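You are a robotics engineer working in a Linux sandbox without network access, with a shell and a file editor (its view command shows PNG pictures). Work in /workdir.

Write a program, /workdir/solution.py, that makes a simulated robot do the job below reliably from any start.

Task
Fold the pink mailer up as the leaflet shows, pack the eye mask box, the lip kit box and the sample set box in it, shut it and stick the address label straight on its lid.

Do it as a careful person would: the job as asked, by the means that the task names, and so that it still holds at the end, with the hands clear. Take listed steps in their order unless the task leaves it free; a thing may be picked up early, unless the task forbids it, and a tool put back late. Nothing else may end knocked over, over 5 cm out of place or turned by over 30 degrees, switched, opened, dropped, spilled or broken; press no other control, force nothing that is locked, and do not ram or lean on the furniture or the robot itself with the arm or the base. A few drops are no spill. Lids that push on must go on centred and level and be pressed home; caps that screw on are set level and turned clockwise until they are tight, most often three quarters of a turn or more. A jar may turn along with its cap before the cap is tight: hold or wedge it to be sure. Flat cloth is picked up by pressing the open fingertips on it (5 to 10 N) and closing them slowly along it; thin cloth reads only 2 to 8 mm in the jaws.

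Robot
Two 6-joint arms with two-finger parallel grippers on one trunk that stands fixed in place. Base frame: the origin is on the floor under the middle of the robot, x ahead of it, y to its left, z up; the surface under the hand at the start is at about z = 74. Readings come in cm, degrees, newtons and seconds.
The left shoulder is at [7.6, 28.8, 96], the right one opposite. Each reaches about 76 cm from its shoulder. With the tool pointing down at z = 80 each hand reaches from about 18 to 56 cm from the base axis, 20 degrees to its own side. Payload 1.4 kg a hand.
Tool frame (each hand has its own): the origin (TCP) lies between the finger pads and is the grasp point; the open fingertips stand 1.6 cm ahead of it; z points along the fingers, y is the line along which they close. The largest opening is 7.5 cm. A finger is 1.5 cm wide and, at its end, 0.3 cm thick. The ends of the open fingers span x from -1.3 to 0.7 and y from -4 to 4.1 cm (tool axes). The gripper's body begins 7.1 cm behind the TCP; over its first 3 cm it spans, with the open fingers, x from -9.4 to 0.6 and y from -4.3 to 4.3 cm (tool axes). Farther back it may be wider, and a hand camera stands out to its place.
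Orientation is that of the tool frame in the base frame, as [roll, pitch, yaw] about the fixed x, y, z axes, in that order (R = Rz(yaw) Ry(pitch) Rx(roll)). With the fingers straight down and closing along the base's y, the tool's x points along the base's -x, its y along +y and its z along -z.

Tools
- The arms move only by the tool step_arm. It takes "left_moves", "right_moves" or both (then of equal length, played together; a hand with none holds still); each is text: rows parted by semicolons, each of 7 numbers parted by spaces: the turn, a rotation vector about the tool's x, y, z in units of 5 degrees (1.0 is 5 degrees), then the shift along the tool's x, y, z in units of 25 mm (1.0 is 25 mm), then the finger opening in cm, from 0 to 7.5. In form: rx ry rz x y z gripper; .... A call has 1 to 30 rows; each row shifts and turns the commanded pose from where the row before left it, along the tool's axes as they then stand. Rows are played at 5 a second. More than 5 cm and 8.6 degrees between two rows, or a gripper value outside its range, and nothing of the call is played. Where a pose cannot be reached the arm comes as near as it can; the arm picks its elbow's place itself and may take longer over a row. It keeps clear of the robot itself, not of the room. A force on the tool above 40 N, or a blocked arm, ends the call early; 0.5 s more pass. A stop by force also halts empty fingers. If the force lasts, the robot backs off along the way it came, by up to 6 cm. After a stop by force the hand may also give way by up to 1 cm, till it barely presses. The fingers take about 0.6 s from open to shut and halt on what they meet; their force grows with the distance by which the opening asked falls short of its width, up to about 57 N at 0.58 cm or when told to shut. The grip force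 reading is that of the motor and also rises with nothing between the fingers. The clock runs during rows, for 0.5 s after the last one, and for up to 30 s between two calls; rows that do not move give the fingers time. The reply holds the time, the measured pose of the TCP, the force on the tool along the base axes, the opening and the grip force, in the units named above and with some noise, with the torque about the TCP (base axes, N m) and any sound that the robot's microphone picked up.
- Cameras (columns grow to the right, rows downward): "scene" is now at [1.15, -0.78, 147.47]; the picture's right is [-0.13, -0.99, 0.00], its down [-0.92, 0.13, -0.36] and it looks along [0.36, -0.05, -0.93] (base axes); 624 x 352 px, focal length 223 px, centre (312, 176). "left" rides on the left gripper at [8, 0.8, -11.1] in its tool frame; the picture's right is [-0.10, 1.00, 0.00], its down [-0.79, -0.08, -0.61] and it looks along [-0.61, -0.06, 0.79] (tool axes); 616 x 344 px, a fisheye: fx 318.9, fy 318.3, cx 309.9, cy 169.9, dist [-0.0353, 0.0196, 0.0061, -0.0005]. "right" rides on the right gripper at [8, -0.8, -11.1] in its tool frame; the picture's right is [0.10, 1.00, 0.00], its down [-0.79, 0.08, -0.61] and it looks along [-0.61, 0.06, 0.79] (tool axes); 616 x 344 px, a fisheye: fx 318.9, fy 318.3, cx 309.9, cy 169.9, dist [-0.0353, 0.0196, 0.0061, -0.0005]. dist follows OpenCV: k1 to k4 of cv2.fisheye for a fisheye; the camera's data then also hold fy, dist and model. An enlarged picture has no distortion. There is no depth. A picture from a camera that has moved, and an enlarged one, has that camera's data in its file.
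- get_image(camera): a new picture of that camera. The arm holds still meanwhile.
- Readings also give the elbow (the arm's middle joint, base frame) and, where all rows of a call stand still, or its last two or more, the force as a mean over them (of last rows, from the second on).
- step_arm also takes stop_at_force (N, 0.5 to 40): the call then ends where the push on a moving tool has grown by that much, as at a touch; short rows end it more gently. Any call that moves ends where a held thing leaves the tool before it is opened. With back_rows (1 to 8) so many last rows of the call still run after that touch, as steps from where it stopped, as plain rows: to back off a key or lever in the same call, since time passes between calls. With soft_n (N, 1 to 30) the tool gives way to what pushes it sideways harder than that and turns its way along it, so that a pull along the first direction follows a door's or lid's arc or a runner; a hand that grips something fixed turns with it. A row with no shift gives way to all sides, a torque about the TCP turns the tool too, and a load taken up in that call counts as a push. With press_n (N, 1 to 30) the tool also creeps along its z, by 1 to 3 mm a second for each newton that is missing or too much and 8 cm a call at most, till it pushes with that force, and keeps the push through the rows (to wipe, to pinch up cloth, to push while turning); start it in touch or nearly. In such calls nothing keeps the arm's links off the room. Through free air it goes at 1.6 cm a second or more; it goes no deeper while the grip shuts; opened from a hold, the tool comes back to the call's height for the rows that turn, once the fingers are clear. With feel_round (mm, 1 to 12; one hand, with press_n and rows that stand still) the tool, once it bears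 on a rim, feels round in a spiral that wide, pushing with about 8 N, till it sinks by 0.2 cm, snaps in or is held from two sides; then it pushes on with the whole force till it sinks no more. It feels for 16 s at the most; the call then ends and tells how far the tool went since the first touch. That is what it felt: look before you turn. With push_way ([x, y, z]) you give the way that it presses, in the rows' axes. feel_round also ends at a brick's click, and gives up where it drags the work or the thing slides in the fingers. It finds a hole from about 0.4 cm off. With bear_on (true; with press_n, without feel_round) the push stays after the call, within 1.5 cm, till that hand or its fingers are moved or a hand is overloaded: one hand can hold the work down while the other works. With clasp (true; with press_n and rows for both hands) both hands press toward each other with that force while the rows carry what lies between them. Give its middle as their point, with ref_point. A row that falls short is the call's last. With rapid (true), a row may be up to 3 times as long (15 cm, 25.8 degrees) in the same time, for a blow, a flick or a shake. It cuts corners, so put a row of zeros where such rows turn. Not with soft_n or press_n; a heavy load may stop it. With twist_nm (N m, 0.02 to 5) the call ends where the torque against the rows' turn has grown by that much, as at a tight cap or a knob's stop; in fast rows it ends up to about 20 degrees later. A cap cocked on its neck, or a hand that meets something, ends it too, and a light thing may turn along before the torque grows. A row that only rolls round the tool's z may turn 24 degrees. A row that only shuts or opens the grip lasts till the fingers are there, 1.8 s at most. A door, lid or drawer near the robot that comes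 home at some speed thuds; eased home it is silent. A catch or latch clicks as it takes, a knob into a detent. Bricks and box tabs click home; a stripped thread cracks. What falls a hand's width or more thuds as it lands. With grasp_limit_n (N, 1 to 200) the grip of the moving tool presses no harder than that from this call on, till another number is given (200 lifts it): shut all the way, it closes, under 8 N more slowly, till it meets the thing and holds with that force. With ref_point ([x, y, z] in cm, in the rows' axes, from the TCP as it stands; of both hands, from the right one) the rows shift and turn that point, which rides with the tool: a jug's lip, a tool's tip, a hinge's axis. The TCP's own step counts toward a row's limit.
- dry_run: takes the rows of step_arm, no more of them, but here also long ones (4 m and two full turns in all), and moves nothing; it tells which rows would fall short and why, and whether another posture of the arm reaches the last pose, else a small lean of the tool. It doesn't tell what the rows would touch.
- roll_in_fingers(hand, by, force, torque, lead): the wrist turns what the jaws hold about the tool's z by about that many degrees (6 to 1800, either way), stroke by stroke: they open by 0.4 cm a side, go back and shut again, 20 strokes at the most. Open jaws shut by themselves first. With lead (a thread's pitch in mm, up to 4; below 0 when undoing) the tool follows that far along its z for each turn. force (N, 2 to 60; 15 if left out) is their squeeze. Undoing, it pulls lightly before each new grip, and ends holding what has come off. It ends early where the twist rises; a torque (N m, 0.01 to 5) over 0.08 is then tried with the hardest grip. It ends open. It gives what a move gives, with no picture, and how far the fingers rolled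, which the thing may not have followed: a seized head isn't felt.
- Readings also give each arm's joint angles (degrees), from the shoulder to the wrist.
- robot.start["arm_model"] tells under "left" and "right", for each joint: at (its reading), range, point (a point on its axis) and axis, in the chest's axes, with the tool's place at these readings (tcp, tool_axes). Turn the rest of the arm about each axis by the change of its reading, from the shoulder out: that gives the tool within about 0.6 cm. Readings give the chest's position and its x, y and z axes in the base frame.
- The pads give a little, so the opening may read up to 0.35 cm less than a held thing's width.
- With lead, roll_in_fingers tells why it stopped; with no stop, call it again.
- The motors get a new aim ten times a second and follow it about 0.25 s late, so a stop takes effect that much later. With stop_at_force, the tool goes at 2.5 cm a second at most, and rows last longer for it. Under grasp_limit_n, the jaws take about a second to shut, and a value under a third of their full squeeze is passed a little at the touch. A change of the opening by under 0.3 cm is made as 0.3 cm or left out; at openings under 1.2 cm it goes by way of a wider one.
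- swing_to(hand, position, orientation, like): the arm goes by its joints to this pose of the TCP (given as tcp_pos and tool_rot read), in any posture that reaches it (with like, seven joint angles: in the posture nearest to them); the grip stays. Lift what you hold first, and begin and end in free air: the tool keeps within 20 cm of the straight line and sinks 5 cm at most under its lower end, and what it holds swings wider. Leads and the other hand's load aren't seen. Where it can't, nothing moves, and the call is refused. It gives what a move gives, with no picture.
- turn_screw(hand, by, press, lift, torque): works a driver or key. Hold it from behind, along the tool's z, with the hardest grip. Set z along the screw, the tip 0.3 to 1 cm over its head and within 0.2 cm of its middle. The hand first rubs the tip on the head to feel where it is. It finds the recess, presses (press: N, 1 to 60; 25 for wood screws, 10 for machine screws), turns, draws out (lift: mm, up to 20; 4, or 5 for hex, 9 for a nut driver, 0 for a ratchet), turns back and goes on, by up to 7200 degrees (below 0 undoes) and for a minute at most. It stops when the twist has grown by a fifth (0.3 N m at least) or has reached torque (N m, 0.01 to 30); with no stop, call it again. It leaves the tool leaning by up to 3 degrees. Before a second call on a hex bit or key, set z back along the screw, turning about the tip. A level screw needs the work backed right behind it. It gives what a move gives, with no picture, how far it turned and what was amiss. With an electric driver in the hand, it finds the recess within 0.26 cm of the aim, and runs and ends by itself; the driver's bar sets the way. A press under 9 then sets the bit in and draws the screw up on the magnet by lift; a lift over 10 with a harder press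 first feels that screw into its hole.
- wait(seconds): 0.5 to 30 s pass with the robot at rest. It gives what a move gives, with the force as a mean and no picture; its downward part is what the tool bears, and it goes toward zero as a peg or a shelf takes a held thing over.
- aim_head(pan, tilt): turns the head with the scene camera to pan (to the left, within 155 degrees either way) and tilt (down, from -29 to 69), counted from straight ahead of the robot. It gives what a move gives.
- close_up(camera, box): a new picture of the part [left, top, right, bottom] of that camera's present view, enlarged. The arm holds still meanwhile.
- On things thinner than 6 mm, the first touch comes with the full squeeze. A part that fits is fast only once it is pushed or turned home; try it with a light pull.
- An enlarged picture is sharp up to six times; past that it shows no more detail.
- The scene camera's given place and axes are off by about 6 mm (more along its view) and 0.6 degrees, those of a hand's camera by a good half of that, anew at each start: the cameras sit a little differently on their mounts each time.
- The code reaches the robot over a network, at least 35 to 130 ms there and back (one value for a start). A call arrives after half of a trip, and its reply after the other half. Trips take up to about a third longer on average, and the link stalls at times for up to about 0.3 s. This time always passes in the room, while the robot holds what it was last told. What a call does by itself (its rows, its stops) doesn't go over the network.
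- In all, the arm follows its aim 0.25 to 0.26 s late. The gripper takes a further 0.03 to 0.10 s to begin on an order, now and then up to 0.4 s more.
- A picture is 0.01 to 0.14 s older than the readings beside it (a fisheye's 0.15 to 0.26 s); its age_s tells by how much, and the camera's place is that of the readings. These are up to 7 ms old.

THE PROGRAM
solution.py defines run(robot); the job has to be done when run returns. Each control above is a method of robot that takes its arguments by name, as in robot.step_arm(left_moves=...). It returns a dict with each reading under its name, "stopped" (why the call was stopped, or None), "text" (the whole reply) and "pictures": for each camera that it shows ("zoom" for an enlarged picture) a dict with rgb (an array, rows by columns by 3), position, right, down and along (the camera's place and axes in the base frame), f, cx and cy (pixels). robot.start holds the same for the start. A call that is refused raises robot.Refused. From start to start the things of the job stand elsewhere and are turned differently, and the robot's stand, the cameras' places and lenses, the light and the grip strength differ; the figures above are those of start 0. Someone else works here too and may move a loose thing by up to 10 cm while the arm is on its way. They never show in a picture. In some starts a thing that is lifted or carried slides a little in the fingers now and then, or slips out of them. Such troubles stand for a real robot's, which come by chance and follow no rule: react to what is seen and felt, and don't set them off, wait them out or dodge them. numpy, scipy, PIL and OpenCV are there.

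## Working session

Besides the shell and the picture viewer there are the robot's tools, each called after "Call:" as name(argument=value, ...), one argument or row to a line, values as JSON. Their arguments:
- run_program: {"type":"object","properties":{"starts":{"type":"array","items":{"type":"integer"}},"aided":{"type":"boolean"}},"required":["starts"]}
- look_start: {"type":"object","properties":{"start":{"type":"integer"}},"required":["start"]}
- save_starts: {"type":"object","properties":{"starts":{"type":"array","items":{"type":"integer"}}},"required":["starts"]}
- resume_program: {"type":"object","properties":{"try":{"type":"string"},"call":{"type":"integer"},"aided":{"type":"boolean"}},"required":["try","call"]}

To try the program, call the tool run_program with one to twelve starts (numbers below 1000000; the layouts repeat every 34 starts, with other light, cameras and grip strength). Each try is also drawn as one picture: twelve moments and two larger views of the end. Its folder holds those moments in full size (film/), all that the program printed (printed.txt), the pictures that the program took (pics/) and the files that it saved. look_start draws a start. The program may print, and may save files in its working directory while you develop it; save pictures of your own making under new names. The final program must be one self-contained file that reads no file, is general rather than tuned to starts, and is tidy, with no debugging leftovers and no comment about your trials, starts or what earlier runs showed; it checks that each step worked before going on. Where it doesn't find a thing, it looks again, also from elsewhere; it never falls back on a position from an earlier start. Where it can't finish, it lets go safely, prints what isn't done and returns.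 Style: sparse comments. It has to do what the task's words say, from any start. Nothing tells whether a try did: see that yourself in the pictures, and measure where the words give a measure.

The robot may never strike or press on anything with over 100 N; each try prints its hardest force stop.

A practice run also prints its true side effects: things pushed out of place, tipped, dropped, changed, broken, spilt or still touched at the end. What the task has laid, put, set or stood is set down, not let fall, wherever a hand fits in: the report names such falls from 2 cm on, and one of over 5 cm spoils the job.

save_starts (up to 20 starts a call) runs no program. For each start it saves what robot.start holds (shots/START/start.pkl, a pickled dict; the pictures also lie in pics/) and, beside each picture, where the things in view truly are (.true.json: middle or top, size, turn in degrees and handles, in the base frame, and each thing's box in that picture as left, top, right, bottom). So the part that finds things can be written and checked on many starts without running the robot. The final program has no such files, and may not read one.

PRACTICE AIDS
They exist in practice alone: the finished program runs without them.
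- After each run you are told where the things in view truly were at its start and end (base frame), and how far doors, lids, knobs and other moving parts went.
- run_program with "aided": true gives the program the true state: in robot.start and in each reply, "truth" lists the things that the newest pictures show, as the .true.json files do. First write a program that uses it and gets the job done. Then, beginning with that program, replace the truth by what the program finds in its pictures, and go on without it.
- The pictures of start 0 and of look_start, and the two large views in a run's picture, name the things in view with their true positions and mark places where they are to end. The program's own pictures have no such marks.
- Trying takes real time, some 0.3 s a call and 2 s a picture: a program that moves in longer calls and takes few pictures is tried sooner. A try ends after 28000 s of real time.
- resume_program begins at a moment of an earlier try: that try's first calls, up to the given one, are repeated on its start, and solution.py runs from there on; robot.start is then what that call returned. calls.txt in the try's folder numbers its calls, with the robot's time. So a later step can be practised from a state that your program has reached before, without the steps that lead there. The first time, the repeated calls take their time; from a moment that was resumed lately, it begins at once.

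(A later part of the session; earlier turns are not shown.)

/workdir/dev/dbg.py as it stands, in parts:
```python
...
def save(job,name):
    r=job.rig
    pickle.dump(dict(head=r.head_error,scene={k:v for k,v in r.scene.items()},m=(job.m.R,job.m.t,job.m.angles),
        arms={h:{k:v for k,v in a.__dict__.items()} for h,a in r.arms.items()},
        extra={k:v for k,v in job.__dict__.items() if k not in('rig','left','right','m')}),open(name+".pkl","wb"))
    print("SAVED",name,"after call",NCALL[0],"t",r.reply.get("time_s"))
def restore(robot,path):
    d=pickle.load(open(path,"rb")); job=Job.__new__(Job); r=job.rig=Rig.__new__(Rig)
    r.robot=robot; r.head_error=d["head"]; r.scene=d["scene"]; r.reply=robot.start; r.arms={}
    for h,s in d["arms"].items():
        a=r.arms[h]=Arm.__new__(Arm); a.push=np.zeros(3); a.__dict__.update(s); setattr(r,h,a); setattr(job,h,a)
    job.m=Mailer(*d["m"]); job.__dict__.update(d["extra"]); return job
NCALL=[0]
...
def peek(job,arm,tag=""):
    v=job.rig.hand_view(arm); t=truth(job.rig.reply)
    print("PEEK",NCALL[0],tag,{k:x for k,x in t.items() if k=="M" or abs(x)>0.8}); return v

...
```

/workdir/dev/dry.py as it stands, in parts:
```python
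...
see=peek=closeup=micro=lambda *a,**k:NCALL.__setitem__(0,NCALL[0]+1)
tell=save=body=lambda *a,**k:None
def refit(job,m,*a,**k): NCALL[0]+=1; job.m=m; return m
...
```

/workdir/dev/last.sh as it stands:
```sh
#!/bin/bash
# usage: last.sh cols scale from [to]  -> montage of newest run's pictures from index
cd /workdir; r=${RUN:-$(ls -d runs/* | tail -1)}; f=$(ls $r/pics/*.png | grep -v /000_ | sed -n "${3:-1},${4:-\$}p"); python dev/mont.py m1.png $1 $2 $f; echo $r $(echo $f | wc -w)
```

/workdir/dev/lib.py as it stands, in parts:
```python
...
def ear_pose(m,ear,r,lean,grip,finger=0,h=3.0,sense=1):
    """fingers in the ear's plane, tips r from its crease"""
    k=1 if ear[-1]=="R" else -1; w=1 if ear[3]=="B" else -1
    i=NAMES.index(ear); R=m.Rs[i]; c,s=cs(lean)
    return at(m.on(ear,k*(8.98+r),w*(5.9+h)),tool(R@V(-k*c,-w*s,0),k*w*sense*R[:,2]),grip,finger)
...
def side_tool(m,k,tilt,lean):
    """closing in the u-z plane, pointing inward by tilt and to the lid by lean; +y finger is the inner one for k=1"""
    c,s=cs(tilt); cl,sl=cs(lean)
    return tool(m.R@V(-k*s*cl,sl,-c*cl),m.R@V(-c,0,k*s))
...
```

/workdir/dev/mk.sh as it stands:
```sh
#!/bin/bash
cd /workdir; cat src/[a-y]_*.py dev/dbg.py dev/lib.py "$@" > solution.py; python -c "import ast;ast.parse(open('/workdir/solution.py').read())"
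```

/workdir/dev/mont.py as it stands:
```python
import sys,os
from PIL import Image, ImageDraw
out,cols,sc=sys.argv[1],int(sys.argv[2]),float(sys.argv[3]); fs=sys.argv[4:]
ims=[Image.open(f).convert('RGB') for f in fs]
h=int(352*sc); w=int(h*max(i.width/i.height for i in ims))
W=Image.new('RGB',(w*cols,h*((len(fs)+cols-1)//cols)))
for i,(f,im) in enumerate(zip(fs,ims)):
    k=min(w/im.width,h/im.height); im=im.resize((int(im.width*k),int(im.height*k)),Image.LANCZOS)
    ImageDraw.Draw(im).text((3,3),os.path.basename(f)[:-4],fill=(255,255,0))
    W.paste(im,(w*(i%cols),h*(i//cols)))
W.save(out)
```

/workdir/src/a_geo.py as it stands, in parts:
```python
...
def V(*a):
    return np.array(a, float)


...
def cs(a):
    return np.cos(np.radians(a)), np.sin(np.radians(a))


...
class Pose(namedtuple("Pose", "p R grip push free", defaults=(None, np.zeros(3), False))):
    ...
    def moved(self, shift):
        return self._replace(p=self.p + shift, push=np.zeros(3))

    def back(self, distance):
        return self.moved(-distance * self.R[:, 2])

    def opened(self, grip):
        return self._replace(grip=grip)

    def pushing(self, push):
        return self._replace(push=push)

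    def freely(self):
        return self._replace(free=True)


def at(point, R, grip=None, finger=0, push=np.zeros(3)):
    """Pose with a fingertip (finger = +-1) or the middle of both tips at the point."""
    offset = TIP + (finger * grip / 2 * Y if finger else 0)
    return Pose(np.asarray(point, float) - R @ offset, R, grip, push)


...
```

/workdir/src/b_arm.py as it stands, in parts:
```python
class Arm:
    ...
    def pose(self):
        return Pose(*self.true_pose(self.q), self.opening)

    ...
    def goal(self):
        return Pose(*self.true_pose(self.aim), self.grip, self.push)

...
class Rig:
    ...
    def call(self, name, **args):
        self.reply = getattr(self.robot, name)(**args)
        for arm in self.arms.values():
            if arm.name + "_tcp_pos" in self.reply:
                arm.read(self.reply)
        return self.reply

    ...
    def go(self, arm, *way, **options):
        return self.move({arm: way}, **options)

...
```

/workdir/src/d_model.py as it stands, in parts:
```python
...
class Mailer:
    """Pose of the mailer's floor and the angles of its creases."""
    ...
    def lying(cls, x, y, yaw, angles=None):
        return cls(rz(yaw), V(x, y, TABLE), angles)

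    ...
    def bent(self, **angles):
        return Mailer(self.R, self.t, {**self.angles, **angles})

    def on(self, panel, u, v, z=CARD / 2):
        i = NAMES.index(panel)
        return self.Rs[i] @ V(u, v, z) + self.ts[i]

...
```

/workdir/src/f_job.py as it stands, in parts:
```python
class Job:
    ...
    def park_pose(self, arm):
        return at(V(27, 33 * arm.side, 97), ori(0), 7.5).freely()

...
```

Call:
resume_program(
  try="044_start4",
  call=145,
  aided=true,
)

```text
start 4: the program ran to its end; ended at 461 s after 21 calls; force stops 0; side effects: parcel left back ear is still touched; parcel right inner is still touched; parcel right dust is still touched; picture: runs/045_start4/film.png
truly, at the start (base frame, cm): pink mailer middle [36.6, -5.0, 74.1], turned -91.0 degrees; eye mask box middle [46.0, -43.1, 74.8], turned -52.0 degrees; pink mailer inside top [37.0, -5.0, 74.3], turned -91.0 degrees; lip kit box middle [29.1, -38.5, 74.8], turned -45.0 degrees; sample set box middle [51.3, -26.4, 74.8], turned 76.0 degrees; address label middle [39.3, 32.5, 81.5], turned -111.0 degrees; pink mailer right inner wall middle [36.3, -24.4, 74.1], turned to 0.0 degrees (shut 90.0, open 0.0); label feeder middle [42.6, 31.2, 77.7], turned -111.0 degrees; pink mailer right wall top middle [36.4, -21.0, 74.1], turned to 0.0 degrees (shut 90.0, open 0.0); pink mailer right front ear middle [27.5, -16.5, 74.1], turned to -0.0 degrees (shut 90.0, open 0.0); pink mailer right outer wall middle [36.4, -17.5, 74.1], turned to -0.0 degrees (shut 90.0, open 0.0); pink mailer right back ear middle [45.4, -16.8, 74.1], turned to 0.0 degrees (shut 90.0, open 0.0); pink mailer front wall middle [27.6, -4.9, 74.1], turned to 0.0 degrees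 (shut 90.0, open 0.0); pink mailer left inner wall middle [37.0, 14.4, 74.1], turned to 0.0 degrees (shut 90.0, open 0.0); mailer leaflet middle [63.4, 36.2, 87.3], turned -90.0 degrees; pink mailer left wall top middle [36.9, 11.0, 74.1], turned to 0.0 degrees (shut 90.0, open 0.0)
truly, at the end (base frame, cm): pink mailer middle [42.6, -3.1, 74.5], turned -97.0 degrees; eye mask box middle [46.0, -43.1, 74.8], turned -52.0 degrees; pink mailer inside top [43.0, -3.2, 74.6], turned -97.0 degrees; lip kit box middle [29.1, -38.5, 74.8], turned -45.0 degrees; sample set box middle [51.3, -26.4, 74.8], turned 76.0 degrees; address label middle [39.3, 32.5, 81.5], turned -111.0 degrees; pink mailer right inner wall middle [41.5, -10.7, 78.5], turned to 108.8 degrees (shut 90.0, open 0.0); pink mailer right outer wall middle [41.3, -12.3, 77.8], turned to 89.3 degrees (shut 90.0, open 0.0); pink mailer right front ear middle [37.6, -11.5, 78.0], turned to 89.4 degrees (shut 90.0, open 0.0); pink mailer right wall top middle [41.3, -12.0, 81.2], turned to 50.9 degrees (shut 90.0, open 0.0); pink mailer left back ear middle [49.6, 7.7, 77.4], turned to 3.8 degrees (shut 90.0, open 0.0); pink mailer left wall top middle [44.6, 12.7, 74.3], turned to 0.0 degrees (shut 90.0, open 0.0); pink mailer left outer wall middle [44.1, 9.3, 74.3], turned to 1.5 degrees (shut 90.0, open 0.0); pink mailer left inner wall middle [45.0, 16.1, 74.3], turned to -0.1 degrees (shut 90.0, open 0.0); pink mailer left lid wing middle [49.4, 6.9, 86.5], turned to 0.2 degrees (shut 90.0, open 0.0); pink mailer front wall middle [36.1, -2.3, 77.4], turned to 80.6 degrees (shut 90.0, open 0.0)
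truly, parts that move: pink mailer right inner wall turns from 90 (shut) to 0 (open) degrees: 0 at the start, 0 to 122.3 on the way, 108.8 at the end; pink mailer right wall top turns from 90 (shut) to 0 (open) degrees: 0 at the start, 0 to 61.1 on the way, 50.9 at the end; pink mailer right front ear turns from 90 (shut) to 0 (open) degrees: -0 at the start, -0 to 90 on the way, 89.4 at the end; pink mailer right outer wall turns from 90 (shut) to 0 (open) degrees: -0 at the start, -0 to 90.4 on the way, 89.3 at the end; pink mailer right back ear turns from 90 (shut) to 0 (open) degrees: 0 at the start, 0 to 90.7 on the way, 90 at the end; pink mailer front wall turns from 90 (shut) to 0 (open) degrees: 0 at the start, 0 to 91.4 on the way, 80.6 at the end; pink mailer left inner wall turns from 90 (shut) to 0 (open) degrees: 0 at the start, -0.1 to 0 on the way, -0.1 at the end; pink mailer left wall top turns from 90 (shut) to 0 (open) degrees: 0 at the start, -0.5 to 0 on the way, 0 at the end
 90.5, 'wingR': -9.9, 'back': 81.8}
PEEK 151  {'M': ([43.2, -1.4, 74.3], -93.0, 1), 'innerR': 120.4, 'outerR': 90.4, 'topR': 59.1, 'earFR': 89.9, 'earBL': -1.1, 'front': 90.4}
SEE 152  {'M': ([43.2, -1.4, 74.3], -93.0, 1), 'innerR': 120.4, 'outerR': 90.4, 'topR': 59.1, 'earFR': 89.9, 'earBL': -1.1, 'front': 90.4}
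   FIT [42.42 -1.8  74.  ] -92.6 tilt 0 {'front': (87, 2.5), 'back': (82, 0.2)} 0.46 169
   NOTE 153 the left forearm leant on something, up to 12 N
   NOTE 153 stops so far: 1
   NOTE 153 stopped in row 2 (left hand): the arm was blocked; the commanded pose is now the measured one
PEEK 154 pinch {'M': ([43.2, -1.5, 74.3], -93.0, 1), 'innerR': 120.4, 'outerR': 90.4, 'topR': 59.1, 'earFR': 89.9, 'earBL': -1.1, 'front': 90.4}
   NOTE 155 stops so far: 1
88 [155] left tip [-12.88   6.27   4.19] goal [-11.38   6.     3.14] F [-5.02  2.47  4.4 ] dq [-1.84 -1.24 -0.61  2.32  0.42  3.14] open 0.23
PEEK 156 88 {'M': ([43.1, -1.6, 74.2], -93.0, 1), 'innerR': 120.0, 'outerR': 90.4, 'topR': 59.5, 'earFR': 90.0, 'earBL': 3.6, 'front': 90.4}
   NOTE 157 stops so far: 1
94 [157] left tip [-12.84   6.57   4.16] goal [-11.38   5.69   3.14] F [-2.97  3.67  4.6 ] dq [-1.9  -1.03 -0.97  1.2   0.36  3.08] open 0.4
PEEK 158 94 {'M': ([43.1, -1.6, 74.2], -93.0, 1), 'innerR': 119.9, 'outerR': 90.4, 'topR': 59.7, 'earFR': 90.0, 'front': 90.3}
   NOTE 159 stops so far: 1
100 [159] left tip [-12.78   6.76   4.11] goal [-11.38   5.38   3.1 ] F [-3.1   4.26  2.6 ] dq [-1.84 -0.8  -1.3   0.15  0.62  3.76] open 0.53
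PEEK 160 100 {'M': ([43.1, -1.6, 74.2], -93.0, 1), 'innerR': 119.8, 'outerR': 90.4, 'topR': 59.8, 'earFR': 90.0, 'earBL': -2.3, 'front': 90.3}
SAVED upright after call 160 t None
   NOTE 161 stops so far: 1
drag [161] right tip [ 9.3  -0.93  3.07] goal [ 8.86 -0.08  3.8 ] F [ 0.14  1.41 13.7 ] dq [-0.07  0.12  1.54  0.08  0.49 -0.53] open 0.86
PEEK 162  {'M': ([42.9, -1.7, 74.1], -94.0, 0), 'innerR': 119.5, 'outerR': 90.4, 'topR': 60.1, 'earFR': 89.9, 'earBL': -2.7, 'front': 90.3}
   NOTE 163 stops so far: 1
held [163] right tip [ 9.31 -0.92  3.07] goal [ 8.86 -0.08  3.8 ] F [-1.06  1.45 14.4 ] dq [-0.04  0.14  1.48  0.17  0.58 -0.5 ] open 0.86
PEEK 164  {'M': ([42.9, -1.7, 74.1], -94.0, 0), 'innerR': 119.5, 'outerR': 90.4, 'topR': 60.1, 'earFR': 89.9, 'earBL': -3.1, 'front': 90.2}
   NOTE 165 stops so far: 1
PEEK 166 open {'M': ([42.6, -3.1, 74.5], -97.0, 2), 'innerR': 108.8, 'outerR': 89.3, 'earFR': 89.4, 'topR': 50.9, 'earBL': 3.8, 'outerL': 1.5, 'front': 80.6}
```

```bash
cd /workdir && head -12 runs/045_start4/printed.txt; dev/last.sh 3 0.6 1 6
```

```text
shut [146] right tip [ 9.1  -0.47  3.67] goal [ 9.02 -0.01  3.79] F [ 0.57 -0.96  1.1 ] dq [ 0.03 -0.47  0.98  0.22  0.49 -0.69] open 0.92
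PEEK 147  {'M': ([42.9, -1.6, 74.3], -94.0, 1), 'innerR': 121.1, 'outerR': 90.4, 'topR': 57.6, 'earFR': 90.0, 'earBR': 90.0, 'earFL': 1.1, 'front': 90.5, 'wingR': -9.9, 'back': 81.6}
PEEK 149 L off {'M': ([43.2, -1.4, 74.3], -93.0, 1), 'innerR': 120.4, 'outerR': 90.4, 'topR': 59.1, 'earFR': 89.9, 'earBR': 90.0, 'earFL': 1.1, 'front': 90.5, 'wingR': -9.9, 'back': 81.8}
PEEK 151  {'M': ([43.2, -1.4, 74.3], -93.0, 1), 'innerR': 120.4, 'outerR': 90.4, 'topR': 59.1, 'earFR': 89.9, 'earBL': -1.1, 'front': 90.4}
SEE 152  {'M': ([43.2, -1.4, 74.3], -93.0, 1), 'innerR': 120.4, 'outerR': 90.4, 'topR': 59.1, 'earFR': 89.9, 'earBL': -1.1, 'front': 90.4}
   FIT [42.42 -1.8  74.  ] -92.6 tilt 0 {'front': (87, 2.5), 'back': (82, 0.2)} 0.46 169
   NOTE 153 the left forearm leant on something, up to 12 N
   NOTE 153 stops so far: 1
   NOTE 153 stopped in row 2 (left hand): the arm was blocked; the commanded pose is now the measured one
PEEK 154 pinch {'M': ([43.2, -1.5, 74.3], -93.0, 1), 'innerR': 120.4, 'outerR': 90.4, 'topR': 59.1, 'earFR': 89.9, 'earBL': -1.1, 'front': 90.4}
   NOTE 155 stops so far: 1
88 [155] left tip [-12.88   6.27   4.19] goal [-11.38   6.     3.14] F [-5.02  2.47  4.4 ] dq [-1.84 -1.24 -0.61  2.32  0.42  3.14] open 0.23
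runs/045_start4 6
```

View /workdir/m1.png

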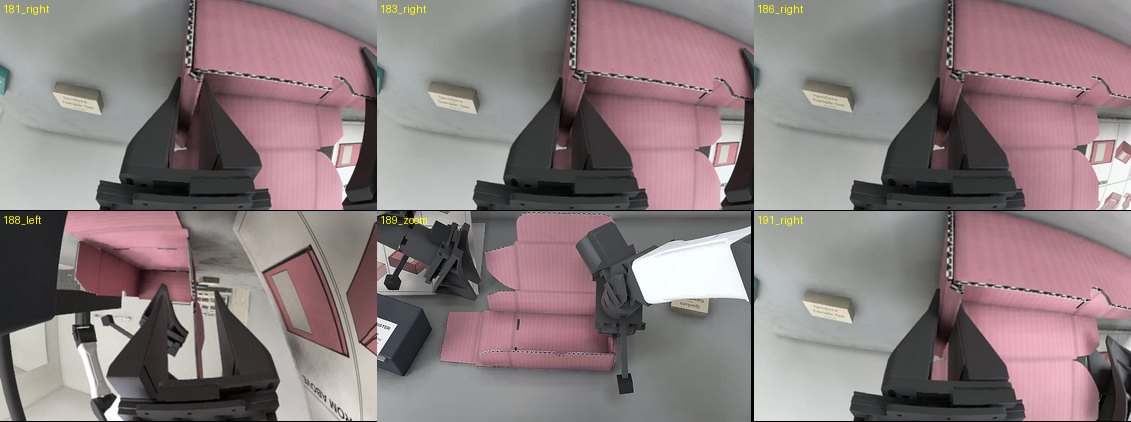

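```bash
cd /workdir; for r in 036 037 041 042; do echo == $r; cut -c1-170 runs/${r}_start4/printed.txt | grep -v "tip \[" | head -30; done
```

```text
== 036
SEE 69  {'M': ([41.1, 1.6, 74.2], -98.0, 0), 'front': 81.6, 'earFL': 1.3, 'earFR': 62.3, 'back': 46.6, 'earBL': -1.0, 'earBR': 54.9}
   FIT [40.26  1.02] -98.5 {'front': (81, 2.9), 'back': (48, 1.2), 'earBR': (55, 1.3), 'earFR': (62, 5.0)} 0.56 130
SEE 72 max1 {'M': ([41.0, 1.6, 74.2], -98.0, 0), 'earFR': 125.3, 'front': 81.7, 'earFL': 1.3, 'earBR': 54.9, 'back': 46.6}
SEE 74 rest1 {'M': ([41.0, 1.6, 74.2], -98.0, 0), 'earFR': 65.6, 'front': 81.8, 'earFL': 1.3, 'earBR': 54.9, 'back': 46.6}
SEE 79 rest5 {'M': ([40.9, 1.6, 74.2], -99.0, 0), 'earFR': 66.5, 'front': 82.1, 'earFL': 1.3, 'earBR': 54.9, 'back': 46.7}
SEE 81 max {'M': ([40.9, 1.6, 74.2], -99.0, 0), 'earFR': 122.5, 'front': 82.1, 'earFL': 1.3, 'earBR': 54.9, 'back': 46.7}
SEE 84 rest30s {'M': ([40.9, 1.6, 74.2], -99.0, 0), 'earFR': 71.5, 'front': 82.1, 'earFL': 1.3, 'earBR': 54.9, 'back': 46.7}
SEE 86 far {'M': ([40.7, 1.7, 74.1], -99.0, 0), 'earFR': 172.0, 'front': 82.4, 'earFL': 1.3, 'earBR': 54.9, 'back': 46.8}
SEE 88 farther {'M': ([40.2, 1.6, 74.1], -101.0, 0), 'earFR': 172.0, 'front': 82.2, 'earFL': 1.3, 'earBR': 54.8, 'back': 47.8}
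SEE 90 rest far {'M': ([40.3, 1.7, 74.2], -100.0, 0), 'front': 83.0, 'earFL': 1.3, 'earFR': 94.6, 'earBR': 54.8, 'back': 48.2}
SEE 93 released {'M': ([41.6, 1.3, 74.2], -101.0, 0), 'earFL': 1.3, 'earFR': 94.6, 'earBR': 54.8}
SEE 95 later {'M': ([41.6, 1.3, 74.2], -101.0, 0), 'earFL': 1.3, 'earFR': 94.6, 'earBR': 54.8}
== 037
SEE 35 20 max {'M': ([36.7, 1.1, 74.7], -80.0, 4), 'earBR': 2.4, 'outerR': -3.1, 'topR': 1.2, 'innerR': 0.9, 'wingR': -20.8, 'back': 133.5, 'lid': -5.0, 'front': 3.6}
SEE 37 20 rest {'M': ([38.0, 0.0, 74.1], -77.0, 0), 'earBR': 18.6, 'topR': 0.9, 'wingR': -9.4, 'back': 75.7, 'lid': -1.1, 'front': 1.3}
SEE 40 50 max {'M': ([38.2, 1.5, 75.1], -80.0, 6), 'earBR': -1.2, 'topR': 0.9, 'wingR': -21.6, 'earFR': 1.3, 'back': 138.0, 'lid': -5.0, 'front': 5.3}
SEE 42 50 rest {'M': ([38.3, 0.7, 74.1], -80.0, 0), 'earBR': 15.1, 'topR': 0.9, 'wingR': -10.0, 'back': 76.8, 'earFR': 1.2, 'lid': -1.7, 'front': 1.3}
SEE 46 110 max {'M': ([38.4, 1.5, 75.1], -80.0, 6), 'earBR': -1.2, 'topR': 1.0, 'wingR': -21.1, 'earFR': 1.4, 'back': 138.0, 'lid': -5.2, 'front': 5.1}
SEE 48 110 rest {'M': ([38.3, 0.9, 74.1], -81.0, 0), 'earBR': 15.0, 'topR': 1.0, 'wingR': -10.0, 'back': 76.4, 'earFR': 1.3, 'lid': -1.7, 'front': 1.2}
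SEE 52 hard max {'M': ([38.3, 1.7, 75.3], -80.0, 8), 'earBR': -2.4, 'outerR': 1.6, 'topR': 1.1, 'wingR': -20.7, 'earFR': 1.9, 'back': 138.9, 'lid': -4.6, 'front': 7.3}
SEE 54 hard rest {'M': ([38.1, 0.7, 74.2], -80.0, 0), 'earBR': 13.8, 'topR': 1.1, 'wingR': -10.0, 'back': 78.1, 'earFR': 1.3, 'lid': -1.7, 'front': 1.2}
SEE 56 30 later {'M': ([38.1, 0.7, 74.2], -80.0, 0), 'earBR': 13.8, 'topR': 1.1, 'wingR': -10.0, 'back': 78.1, 'earFR': 1.3, 'lid': -1.7, 'front': 1.2}
SAVED creep after call 56 t None
== 041
SEE 58  {'M': ([38.3, 1.6, 74.5], -78.0, 3), 'earBR': 1.7, 'outerR': -1.4, 'topR': 1.3, 'wingR': -20.2, 'earFR': 1.2, 'back': 136.2, 'lid': -3.7, 'front': 1.5}
   FIT [37.8   1.19] -78.7 {'back': (132, 3.7), 'wingR': (0, 10.0), 'lid': (0, 4.0)} 0.49 123
SEE 61  {'M': ([38.3, 1.6, 74.4], -79.0, 2), 'earBR': 0.9, 'back': 136.9, 'outerR': -0.9, 'topR': 1.3, 'lid': -4.3, 'wingR': -19.8, 'earBL': -3.1}
SEE 64 alone {'M': ([36.1, 1.2, 74.2], -78.0, 0), 'back': 119.3, 'earBL': -1.1, 'earBR': 2.2, 'front': 1.2, 'topL': 0.9, 'wingR': -8.7}
SEE 66  {'M': ([35.9, 1.2, 74.1], -78.0, 0), 'back': 126.3, 'lid': -7.3, 'earBL': -1.1, 'front': 1.2, 'topL': 0.9, 'earBR': 0.9, 'wingR': -8.7}
SEE 68  {'M': ([35.8, 1.2, 74.1], -79.0, 0), 'back': 131.9, 'lid': -13.7, 'earBL': -1.1, 'wingL': -2.8, 'front': 1.2, 'topL': 0.9, 'wingR': -8.7, 'earFL': 1.2}
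SEE 70  {'M': ([32.5, 0.5, 74.1], -98.0, 0), 'earBL': -1.4, 'back': 135.4, 'lid': -13.5, 'topL': 0.9, 'earFL': 1.2, 'front': 1.2, 'earBR': -1.0}
SEE 72  {'M': ([32.5, 0.5, 74.2], -98.0, 0), 'earBL': -3.2, 'back': 137.3, 'wingL': -1.0, 'topL': 0.9, 'lid': -14.8, 'earFL': 1.2, 'front': 1.2, 'earBR': -2.9}
SEE 76 rest {'M': ([32.1, -0.5, 74.1], -94.0, 0), 'wingR': -8.7, 'topR': 1.0, 'wingL': 1.0, 'topL': 0.9, 'earFR': 1.1}
SAVED flat after call 76 t None
== 042
SEE 58  {'M': ([38.3, 1.6, 74.6], -79.0, 3), 'earBR': 1.4, 'outerR': -1.3, 'topR': 1.2, 'wingR': -20.3, 'earFR': 1.2, 'back': 136.3, 'lid': -3.9, 'front': 1.3}
   FIT [37.73  1.22] -78.3 {'back': (133, 3.9), 'wingR': (0, 10.0), 'lid': (0, 4.0)} 0.42 105
SEE 61  {'M': ([38.3, 1.6, 74.4], -79.0, 2), 'back': 136.8, 'topR': 1.2, 'lid': -4.5, 'wingR': -20.0, 'earFR': 1.2, 'front': 1.6}
SEE 63  {'M': ([38.1, 1.5, 74.2], -80.0, 0), 'back': 137.6, 'topR': 1.2, 'lid': -4.6, 'wingR': -20.3, 'earFR': 1.2, 'front': 1.3, 'earBL': -4.3}
SEE 65  {'M': ([38.0, 1.5, 74.1], -80.0, 0), 'earBR': -2.1, 'back': 139.0, 'topR': 1.2, 'lid': -4.7, 'wingR': -20.8, 'earFR': 1.2, 'front': 1.3, 'earBL': -6.3}
SEE 67  {'M': ([38.0, 1.5, 74.1], -80.0, 0), 'earBR': -5.4, 'back': 141.1, 'topR': 1.2, 'lid': -5.0, 'wingR': -21.2, 'earFR': 1.2, 'front': 1.3, 'earBL': -9.9}
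SEE 69  {'M': ([36.2, 1.7, 74.1], -76.0, 0), 'earBR': -6.4, 'back': 141.6, 'topR': 1.2, 'lid': -5.3, 'wingR': -20.3, 'earFR': 1.2, 'earBL': -11.7, 'front': 1.3}
PEEK 70  {'M': ([36.2, 1.7, 74.1], -76.0, 0), 'earBR': -6.4, 'back': 141.6, 'topR': 1.2, 'lid': -5.3, 'wingR': -20.3, 'earFR': 1.2, 'earBL': -11.7, 'front': 1.3}
```

```bash
cd /workdir && cat > dev/e.py <<'EOF'
def run(robot):
    job=restore(robot,"/workdir/runs/044_start4/drag.pkl"); NCALL[0]=145; rig=job.rig; m=m0=job.m
    L,Rt=job.left,job.right
    def P(u,z,g): return at(m0(u,0,z),side_tool(m0,1,0,25),g,1)
    A=P(9.0,3.8,0)
    rig.go(Rt,A,A,A,A,A,A,grasp_limit_n=9); tell(job,Rt,"shut",1); peek(job,Rt)
    B=L.goal.opened(2.5); rig.go(L,B,B,B,B.back(7)); peek(job,Rt,"L off")
    D=V(-3,-3,0); A=A.moved(D); rig.go(Rt,A,A,speed=1)
    m=Mailer.lying(42.4-3,-1.8-3,-93,dict(front=88,back=81,outerR=90,topR=58,innerR=120,earBR=90,earFR=90,wingR=-10))
    def ep(mm,th,g): return ear_pose(mm.bent(back=th),"earBL",1.6,52,g,0,h=3.2)
    S=ep(m,81,4); rig.go(L,S.back(6).moved(8*Z).freely(),S.back(6)); v=peek(job,L)
    m=refit(job,m,dict(front=3,back=3),more=[v]); W=m.R[:,1]
    rig.go(L,ep(m,81,4),*[ep(m,81,0)]*4); see(job,"pinch",half=20)
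    for th,d in ((88,0.5),(92,1.5),(94,2.5),(96,3.5)):
        C=ep(m,th,0).moved(-d*W); rig.go(L,C,C,speed=1); tell(job,L,th); see(job,th,half=20)
    save(job,"upright")
    for F in (8,14,22):
        rig.go(Rt,A.pushing(-F*Z),A.pushing(-F*Z)); tell(job,Rt,"drag",1); peek(job,Rt)
    C=Rt.pose.opened(3); rig.go(Rt,C,C,C,C); peek(job,Rt,"open")
EOF
dev/mk.sh dev/e.py && python dev/dry.py
```

```text
dry ok 171
```

Call:
resume_program(
  try="044_start4",
  call=145,
  aided=true,
)

```text
start 4: the program ran to its end; ended at 463 s after 26 calls; force stops 0; side effects: parcel left dust is still touched; parcel left back ear is still touched; parcel right side is still touched; parcel right inner is still touched; parcel flap is still touched; picture: runs/046_start4/film.png
truly, at the start (base frame, cm): pink mailer middle [36.6, -5.0, 74.1], turned -91.0 degrees; eye mask box middle [46.0, -43.1, 74.8], turned -52.0 degrees; pink mailer inside top [37.0, -5.0, 74.3], turned -91.0 degrees; lip kit box middle [29.1, -38.5, 74.8], turned -45.0 degrees; sample set box middle [51.3, -26.4, 74.8], turned 76.0 degrees; address label middle [39.3, 32.5, 81.5], turned -111.0 degrees; pink mailer right inner wall middle [36.3, -24.4, 74.1], turned to 0.0 degrees (shut 90.0, open 0.0); label feeder middle [42.6, 31.2, 77.7], turned -111.0 degrees; pink mailer right wall top middle [36.4, -21.0, 74.1], turned to 0.0 degrees (shut 90.0, open 0.0); pink mailer right front ear middle [27.5, -16.5, 74.1], turned to -0.0 degrees (shut 90.0, open 0.0); pink mailer right outer wall middle [36.4, -17.5, 74.1], turned to -0.0 degrees (shut 90.0, open 0.0); pink mailer right back ear middle [45.4, -16.8, 74.1], turned to 0.0 degrees (shut 90.0, open 0.0); pink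 mailer front wall middle [27.6, -4.9, 74.1], turned to 0.0 degrees (shut 90.0, open 0.0); pink mailer left inner wall middle [37.0, 14.4, 74.1], turned to 0.0 degrees (shut 90.0, open 0.0); mailer leaflet middle [63.4, 36.2, 87.3], turned -90.0 degrees; pink mailer left wall top middle [36.9, 11.0, 74.1], turned to 0.0 degrees (shut 90.0, open 0.0)
truly, at the end (base frame, cm): pink mailer middle [40.0, -7.0, 74.3], turned -87.0 degrees; eye mask box middle [46.0, -43.1, 74.8], turned -52.0 degrees; pink mailer inside top [40.4, -7.0, 74.4], turned -87.0 degrees; lip kit box middle [29.1, -38.5, 74.8], turned -45.0 degrees; sample set box middle [51.3, -26.4, 74.8], turned 76.0 degrees; address label middle [39.3, 32.5, 81.5], turned -111.0 degrees; pink mailer right front ear middle [36.6, -16.1, 77.8], turned to 90.0 degrees (shut 90.0, open 0.0); pink mailer right inner wall middle [40.4, -14.7, 78.2], turned to 110.5 degrees (shut 90.0, open 0.0); pink mailer right outer wall middle [40.5, -16.3, 77.6], turned to 89.7 degrees (shut 90.0, open 0.0); pink mailer left back ear middle [45.8, 4.9, 77.1], turned to -8.1 degrees (shut 90.0, open 0.0); pink mailer right wall top middle [40.4, -16.0, 80.9], turned to 49.6 degrees (shut 90.0, open 0.0); pink mailer left lid wing middle [44.9, 4.0, 86.2], turned to -0.7 degrees (shut 90.0, open 0.0); pink mailer right back ear middle [43.9, -15.8, 77.6], turned to 89.5 degrees (shut 90.0, open 0.0); pink mailer front wall middle [33.6, -7.3, 77.4], turned to 80.5 degrees (shut 90.0, open 0.0); pink mailer left outer wall middle [39.4, 5.5, 74.2], turned to 0.8 degrees (shut 90.0, open 0.0); pink mailer left wall top middle [39.2, 9.0, 74.2], turned to 0.1 degrees (shut 90.0, open 0.0)
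truly, parts that move: pink mailer right inner wall turns from 90 (shut) to 0 (open) degrees: 0 at the start, 0 to 121.1 on the way, 110.5 at the end; pink mailer right wall top turns from 90 (shut) to 0 (open) degrees: 0 at the start, 0 to 60.6 on the way, 49.6 at the end; pink mailer right front ear turns from 90 (shut) to 0 (open) degrees: -0 at the start, -0 to 90 on the way, 90 at the end; pink mailer right outer wall turns from 90 (shut) to 0 (open) degrees: -0 at the start, -0 to 90.4 on the way, 89.7 at the end; pink mailer right back ear turns from 90 (shut) to 0 (open) degrees: 0 at the start, 0 to 90 on the way, 89.5 at the end; pink mailer front wall turns from 90 (shut) to 0 (open) degrees: 0 at the start, 0 to 90.6 on the way, 80.5 at the end; pink mailer left inner wall turns from 90 (shut) to 0 (open) degrees: 0 at the start, -0.1 to 0 on the way, -0.1 at the end; pink mailer left wall top turns from 90 (shut) to 0 (open) degrees: 0 at the start, 0 to 0.1 on the way, 0.1 at the end
04 -1.03 -0.29 -0.9  -0.05] open 0.07
SEE 157 88 {'M': ([40.1, -5.1, 74.8], -95.0, 6), 'innerR': 119.4, 'outerR': 90.4, 'topR': 60.2, 'earFR': 90.0, 'earBL': -4.6, 'earBR': 90.0, 'wingL': 1.5, 'outerL': 1.4, 'front': 90.3}
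92 [158] left tip [-10.91   6.82   5.63] goal [-10.58   4.29   3.34] F [-4.79  3.34  5.5 ] dq [-1.74 -1.79 -1.35 -1.79 -0.67  0.61] open 0.07
SEE 159 92 {'M': ([39.9, -5.5, 74.6], -94.0, 4), 'innerR': 119.4, 'outerR': 90.4, 'topR': 60.2, 'earFR': 90.0, 'earBL': -4.8, 'earBR': 90.0, 'wingL': 2.3, 'outerL': 1.2, 'wingR': -9.8}
94 [160] left tip [-10.89   6.25   5.62] goal [-10.58   3.17   3.34] F [-5.18  3.22  5.2 ] dq [-1.94 -1.63 -1.17 -3.38 -0.5   0.81] open 0.07
SEE 161 94 {'M': ([39.8, -5.6, 74.5], -93.0, 3), 'innerR': 119.3, 'outerR': 90.4, 'topR': 60.3, 'earFR': 90.0, 'earBL': -4.6, 'earBR': 90.0, 'wingL': 3.4, 'outerL': 1.1, 'wingR': -9.8}
96 [162] left tip [-10.95   5.43   5.65] goal [-10.58   2.06   3.33] F [-4.49  5.26  5.1 ] dq [-2.07 -1.32 -1.91 -3.13  0.11  2.48] open 0.07
SEE 163 96 {'M': ([39.4, -5.8, 74.5], -91.0, 3), 'innerR': 119.2, 'outerR': 90.4, 'topR': 60.3, 'earFR': 90.0, 'earBL': -4.9, 'earBR': 90.0, 'wingL': 3.5, 'outerL': 1.0, 'wingR': -9.8}
SAVED upright after call 163 t None
drag [164] right tip [ 9.99 -0.84  3.51] goal [ 8.86 -0.21  3.79] F [2.08 0.52 3.6 ] dq [-0.5  -0.77  1.88  0.3   1.76 -1.93] open 0.92
PEEK 165  {'M': ([39.3, -5.8, 74.4], -92.0, 2), 'innerR': 119.2, 'outerR': 90.4, 'topR': 60.4, 'earFR': 90.0, 'earBL': -4.7, 'earBR': 90.0, 'wingL': 3.5, 'wingR': -9.8}
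   NOTE 166 the right forearm leant on something, up to 4 N
drag [166] right tip [10.08 -1.16  3.15] goal [ 8.86 -0.21  3.79] F [ 2.01 -1.79  7.4 ] dq [-0.31 -0.26  2.02  0.47  1.91 -1.85] open 0.96
PEEK 167  {'M': ([39.3, -5.8, 74.1], -92.0, 0), 'innerR': 119.2, 'outerR': 90.4, 'topR': 60.4, 'earFR': 90.0, 'earBL': -4.3, 'earBR': 90.0, 'wingL': 3.4, 'wingR': -9.8}
   NOTE 168 the right forearm leant on something, up to 4 N
drag [168] right tip [10.2  -1.41  2.52] goal [ 8.86 -0.21  3.79] F [-0.06  3.   11.3 ] dq [-0.35  0.87  1.96  0.39  1.74 -1.94] open 0.99
PEEK 169  {'M': ([39.3, -5.8, 74.1], -92.0, 0), 'innerR': 119.0, 'outerR': 90.4, 'topR': 60.6, 'earFR': 90.0, 'earBL': -4.4, 'earBR': 90.0, 'wingL': 3.4, 'front': 90.1}
   NOTE 170 the right forearm leant on something, up to 4 N
PEEK 171 open {'M': ([40.0, -7.0, 74.3], -87.0, 1), 'earFR': 90.0, 'innerR': 110.5, 'outerR': 89.7, 'earBL': -8.1, 'topR': 49.6, 'earBR': 89.5, 'front': 80.5}
```

```bash
cd /workdir && head -12 runs/046_start4/printed.txt | cut -c1-220; dev/last.sh 3 0.7 3 11
```

```text
shut [146] right tip [ 9.06 -0.43  3.63] goal [ 9.02 -0.01  3.79] F [ 1.29 -1.21  1.1 ] dq [ 0.04 -0.4   1.03 -0.01  0.51 -0.62] open 0.92
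PEEK 147  {'M': ([42.9, -1.6, 74.2], -94.0, 1), 'innerR': 121.0, 'outerR': 90.4, 'topR': 57.6, 'earFR': 90.0, 'earBR': 90.0, 'earFL': 1.1, 'front': 90.5, 'wingR': -9.9, 'back': 81.6}
PEEK 149 L off {'M': ([43.0, -1.5, 74.2], -93.0, 0), 'innerR': 120.1, 'outerR': 90.4, 'topR': 59.2, 'earFR': 90.0, 'earBR': 90.0, 'earFL': 1.1, 'front': 90.5, 'wingR': -9.9, 'back': 81.8}
PEEK 152  {'M': ([40.3, -4.5, 74.4], -94.0, 1), 'innerR': 119.6, 'outerR': 90.4, 'topR': 59.9, 'earFR': 90.0, 'earBR': 90.0, 'wingL': -1.1, 'earBL': -1.1, 'front': 90.4, 'outerL': 1.0}
SEE 153  {'M': ([40.3, -4.5, 74.4], -94.0, 1), 'innerR': 119.6, 'outerR': 90.4, 'topR': 59.9, 'earFR': 90.0, 'earBR': 90.0, 'wingL': -1.1, 'earBL': -1.1, 'front': 90.4, 'outerL': 1.0}
   FIT [39.64 -4.82 74.  ] -93.2 tilt 0 {'front': (87, 2.1), 'back': (81, 0.2)} 0.44 165
SEE 155 pinch {'M': ([40.1, -5.1, 74.8], -95.0, 6), 'innerR': 119.4, 'outerR': 90.4, 'topR': 60.2, 'earFR': 90.0, 'earBL': -5.4, 'earBR': 90.0, 'wingL': -3.5, 'outerL': 1.4, 'front': 90.3}
88 [156] left tip [-11.19   7.37   5.55] goal [-10.58   5.51   3.34] F [-5.49  1.6   7.3 ] dq [-1.78 -2.04 -1.03 -0.29 -0.9  -0.05] open 0.07
SEE 157 88 {'M': ([40.1, -5.1, 74.8], -95.0, 6), 'innerR': 119.4, 'outerR': 90.4, 'topR': 60.2, 'earFR': 90.0, 'earBL': -4.6, 'earBR': 90.0, 'wingL': 1.5, 'outerL': 1.4, 'front': 90.3}
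92 [158] left tip [-10.91   6.82   5.63] goal [-10.58   4.29   3.34] F [-4.79  3.34  5.5 ] dq [-1.74 -1.79 -1.35 -1.79 -0.67  0.61] open 0.07
SEE 159 92 {'M': ([39.9, -5.5, 74.6], -94.0, 4), 'innerR': 119.4, 'outerR': 90.4, 'topR': 60.2, 'earFR': 90.0, 'earBL': -4.8, 'earBR': 90.0, 'wingL': 2.3, 'outerL': 1.2, 'wingR': -9.8}
94 [160] left tip [-10.89   6.25   5.62] goal [-10.58   3.17   3.34] F [-5.18  3.22  5.2 ] dq [-1.94 -1.63 -1.17 -3.38 -0.5   0.81] open 0.07
runs/046_start4 9
```

View /workdir/m1.png

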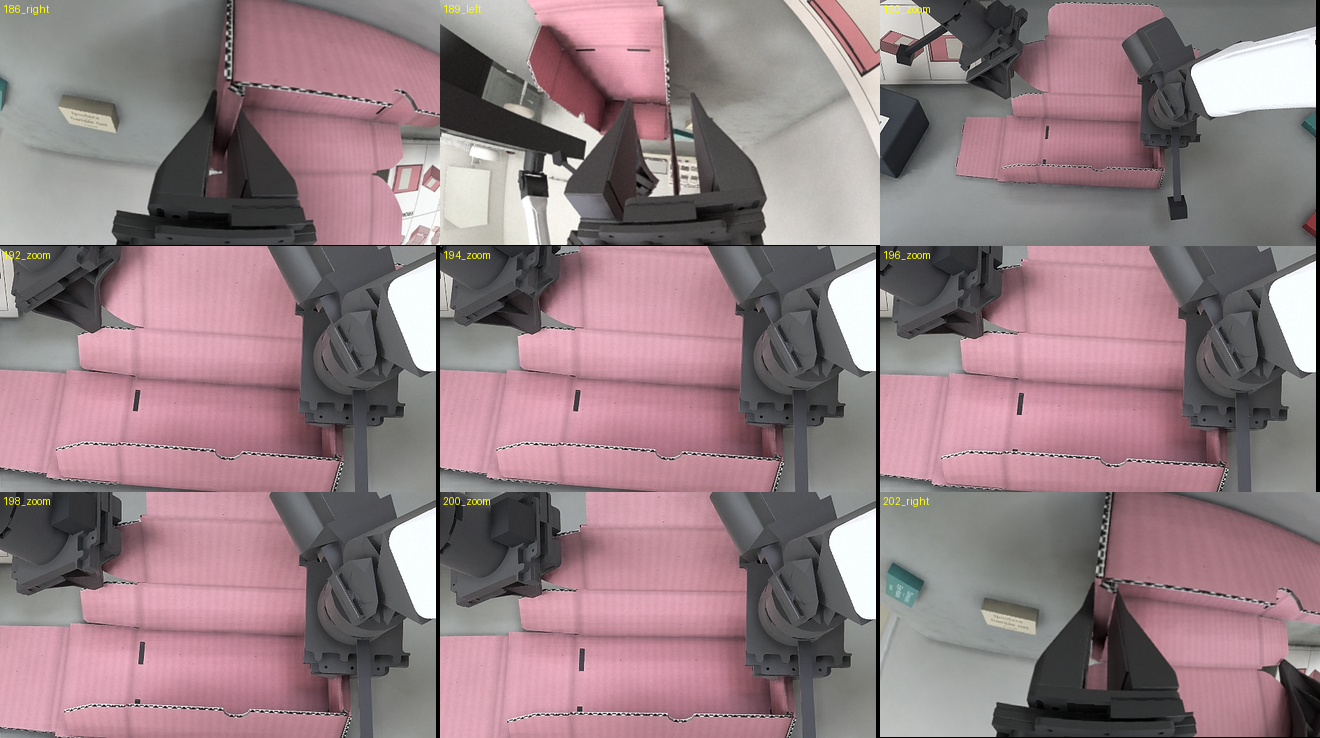

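```bash
cd /workdir && cat > dev/e.py <<'EOF'
def run(robot):
    job=restore(robot,"/workdir/runs/044_start4/drag.pkl"); NCALL[0]=145; rig=job.rig; m=m0=job.m
    L,Rt=job.left,job.right
    def P(mm,u,z,g): return at(mm(u,-0.5,z),side_tool(mm,1,0,30),g,1)
    A=P(m0,9.0,3.6,0)
    rig.go(Rt,A.opened(1.6),A,A,A,A,A,A,grasp_limit_n=14); tell(job,Rt,"shut",1)
    B=L.goal.opened(2.5); rig.go(L,B,B,B,B.back(7),job.park_pose(L))
    m1=Mailer.lying(37,-7,-90); A=P(m1,9.0,3.6,0); rig.go(Rt,A,A,speed=1)
    m=refit(job,m1.bent(front=90,back=81,outerR=90,topR=58,innerR=120,earBR=90,earFR=90,wingR=-10),dict(front=2,back=3))
    U=-m.R[:,0]
    def back(a): return at(m.bent(earBL=a).on("earBL",-8.98-3.5,5.9+1.8,-0.35),side_tool(m,-1,45,np.interp(a,(0,130),(0,40))),0)
    S=back(-20)
    rig.go(L,S.moved(6*U+6*Z).freely(),S._replace(p=S.p+4*U),S)
    rig.go(L,*[back(a) for a in range(0,181,15)],speed=2); tell(job,L); see(job,uvz=(-4,0,3),half=20)
    rig.call("wait",seconds=3)
    rig.go(L,*[back(a) for a in range(150,59,-15)],back(60).moved(4*U+6*Z))
    def front(a): c,s=cs(a); return at(m(-9-3.6*c-0.4*s,-5.9+3.6*s-0.6*c,3.8),side_tool(m,-1,20,np.interp(a,(0,120),(10,0))),0)
    S=front(-30)
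    rig.go(L,S.moved(8*Z).freely(),S)
    rig.go(L,*[front(a) for a in range(-15,181,15)],speed=2); tell(job,L,"front"); see(job,uvz=(-4,0,3),half=20)
    rig.call("wait",seconds=3)
    rig.go(L,*[front(a) for a in range(165,59,-15)],front(60).moved(4*U+8*Z))
    m=refit(job,m.bent(earBL=90,earFL=90),dict(front=2,back=2,earBL=8,earFL=8),uvz=(-4,0,3),half=24); save(job,"leftears")
    def bp(th,g): return at(m.bent(back=th,earBL=90).on("earBL",-8.98-4.0,5.9+2.8),side_tool(m,-1,0,30+(th-90)*0.4),g)
    S=bp(81,4); rig.go(L,S.back(7).freely(),S); peek(job,L)
    rig.go(L,*[bp(81,0)]*4); tell(job,L,"pinch"); see(job)
    for F in (0,8,16):
        C=bp(92,0).pushing(-F*Z); rig.go(L,C,C); tell(job,L,F); see(job)
    save(job,"upright")
    for F in (8,14,22):
        rig.go(Rt,A.pushing(-F*Z),A.pushing(-F*Z)); tell(job,Rt,"drag",1); peek(job,Rt)
    C=Rt.pose.opened(3); rig.go(Rt,C,C,C,C); peek(job,Rt,"open")
EOF
dev/mk.sh dev/e.py && python dev/dry.py
```

```text
dry ok 178
```

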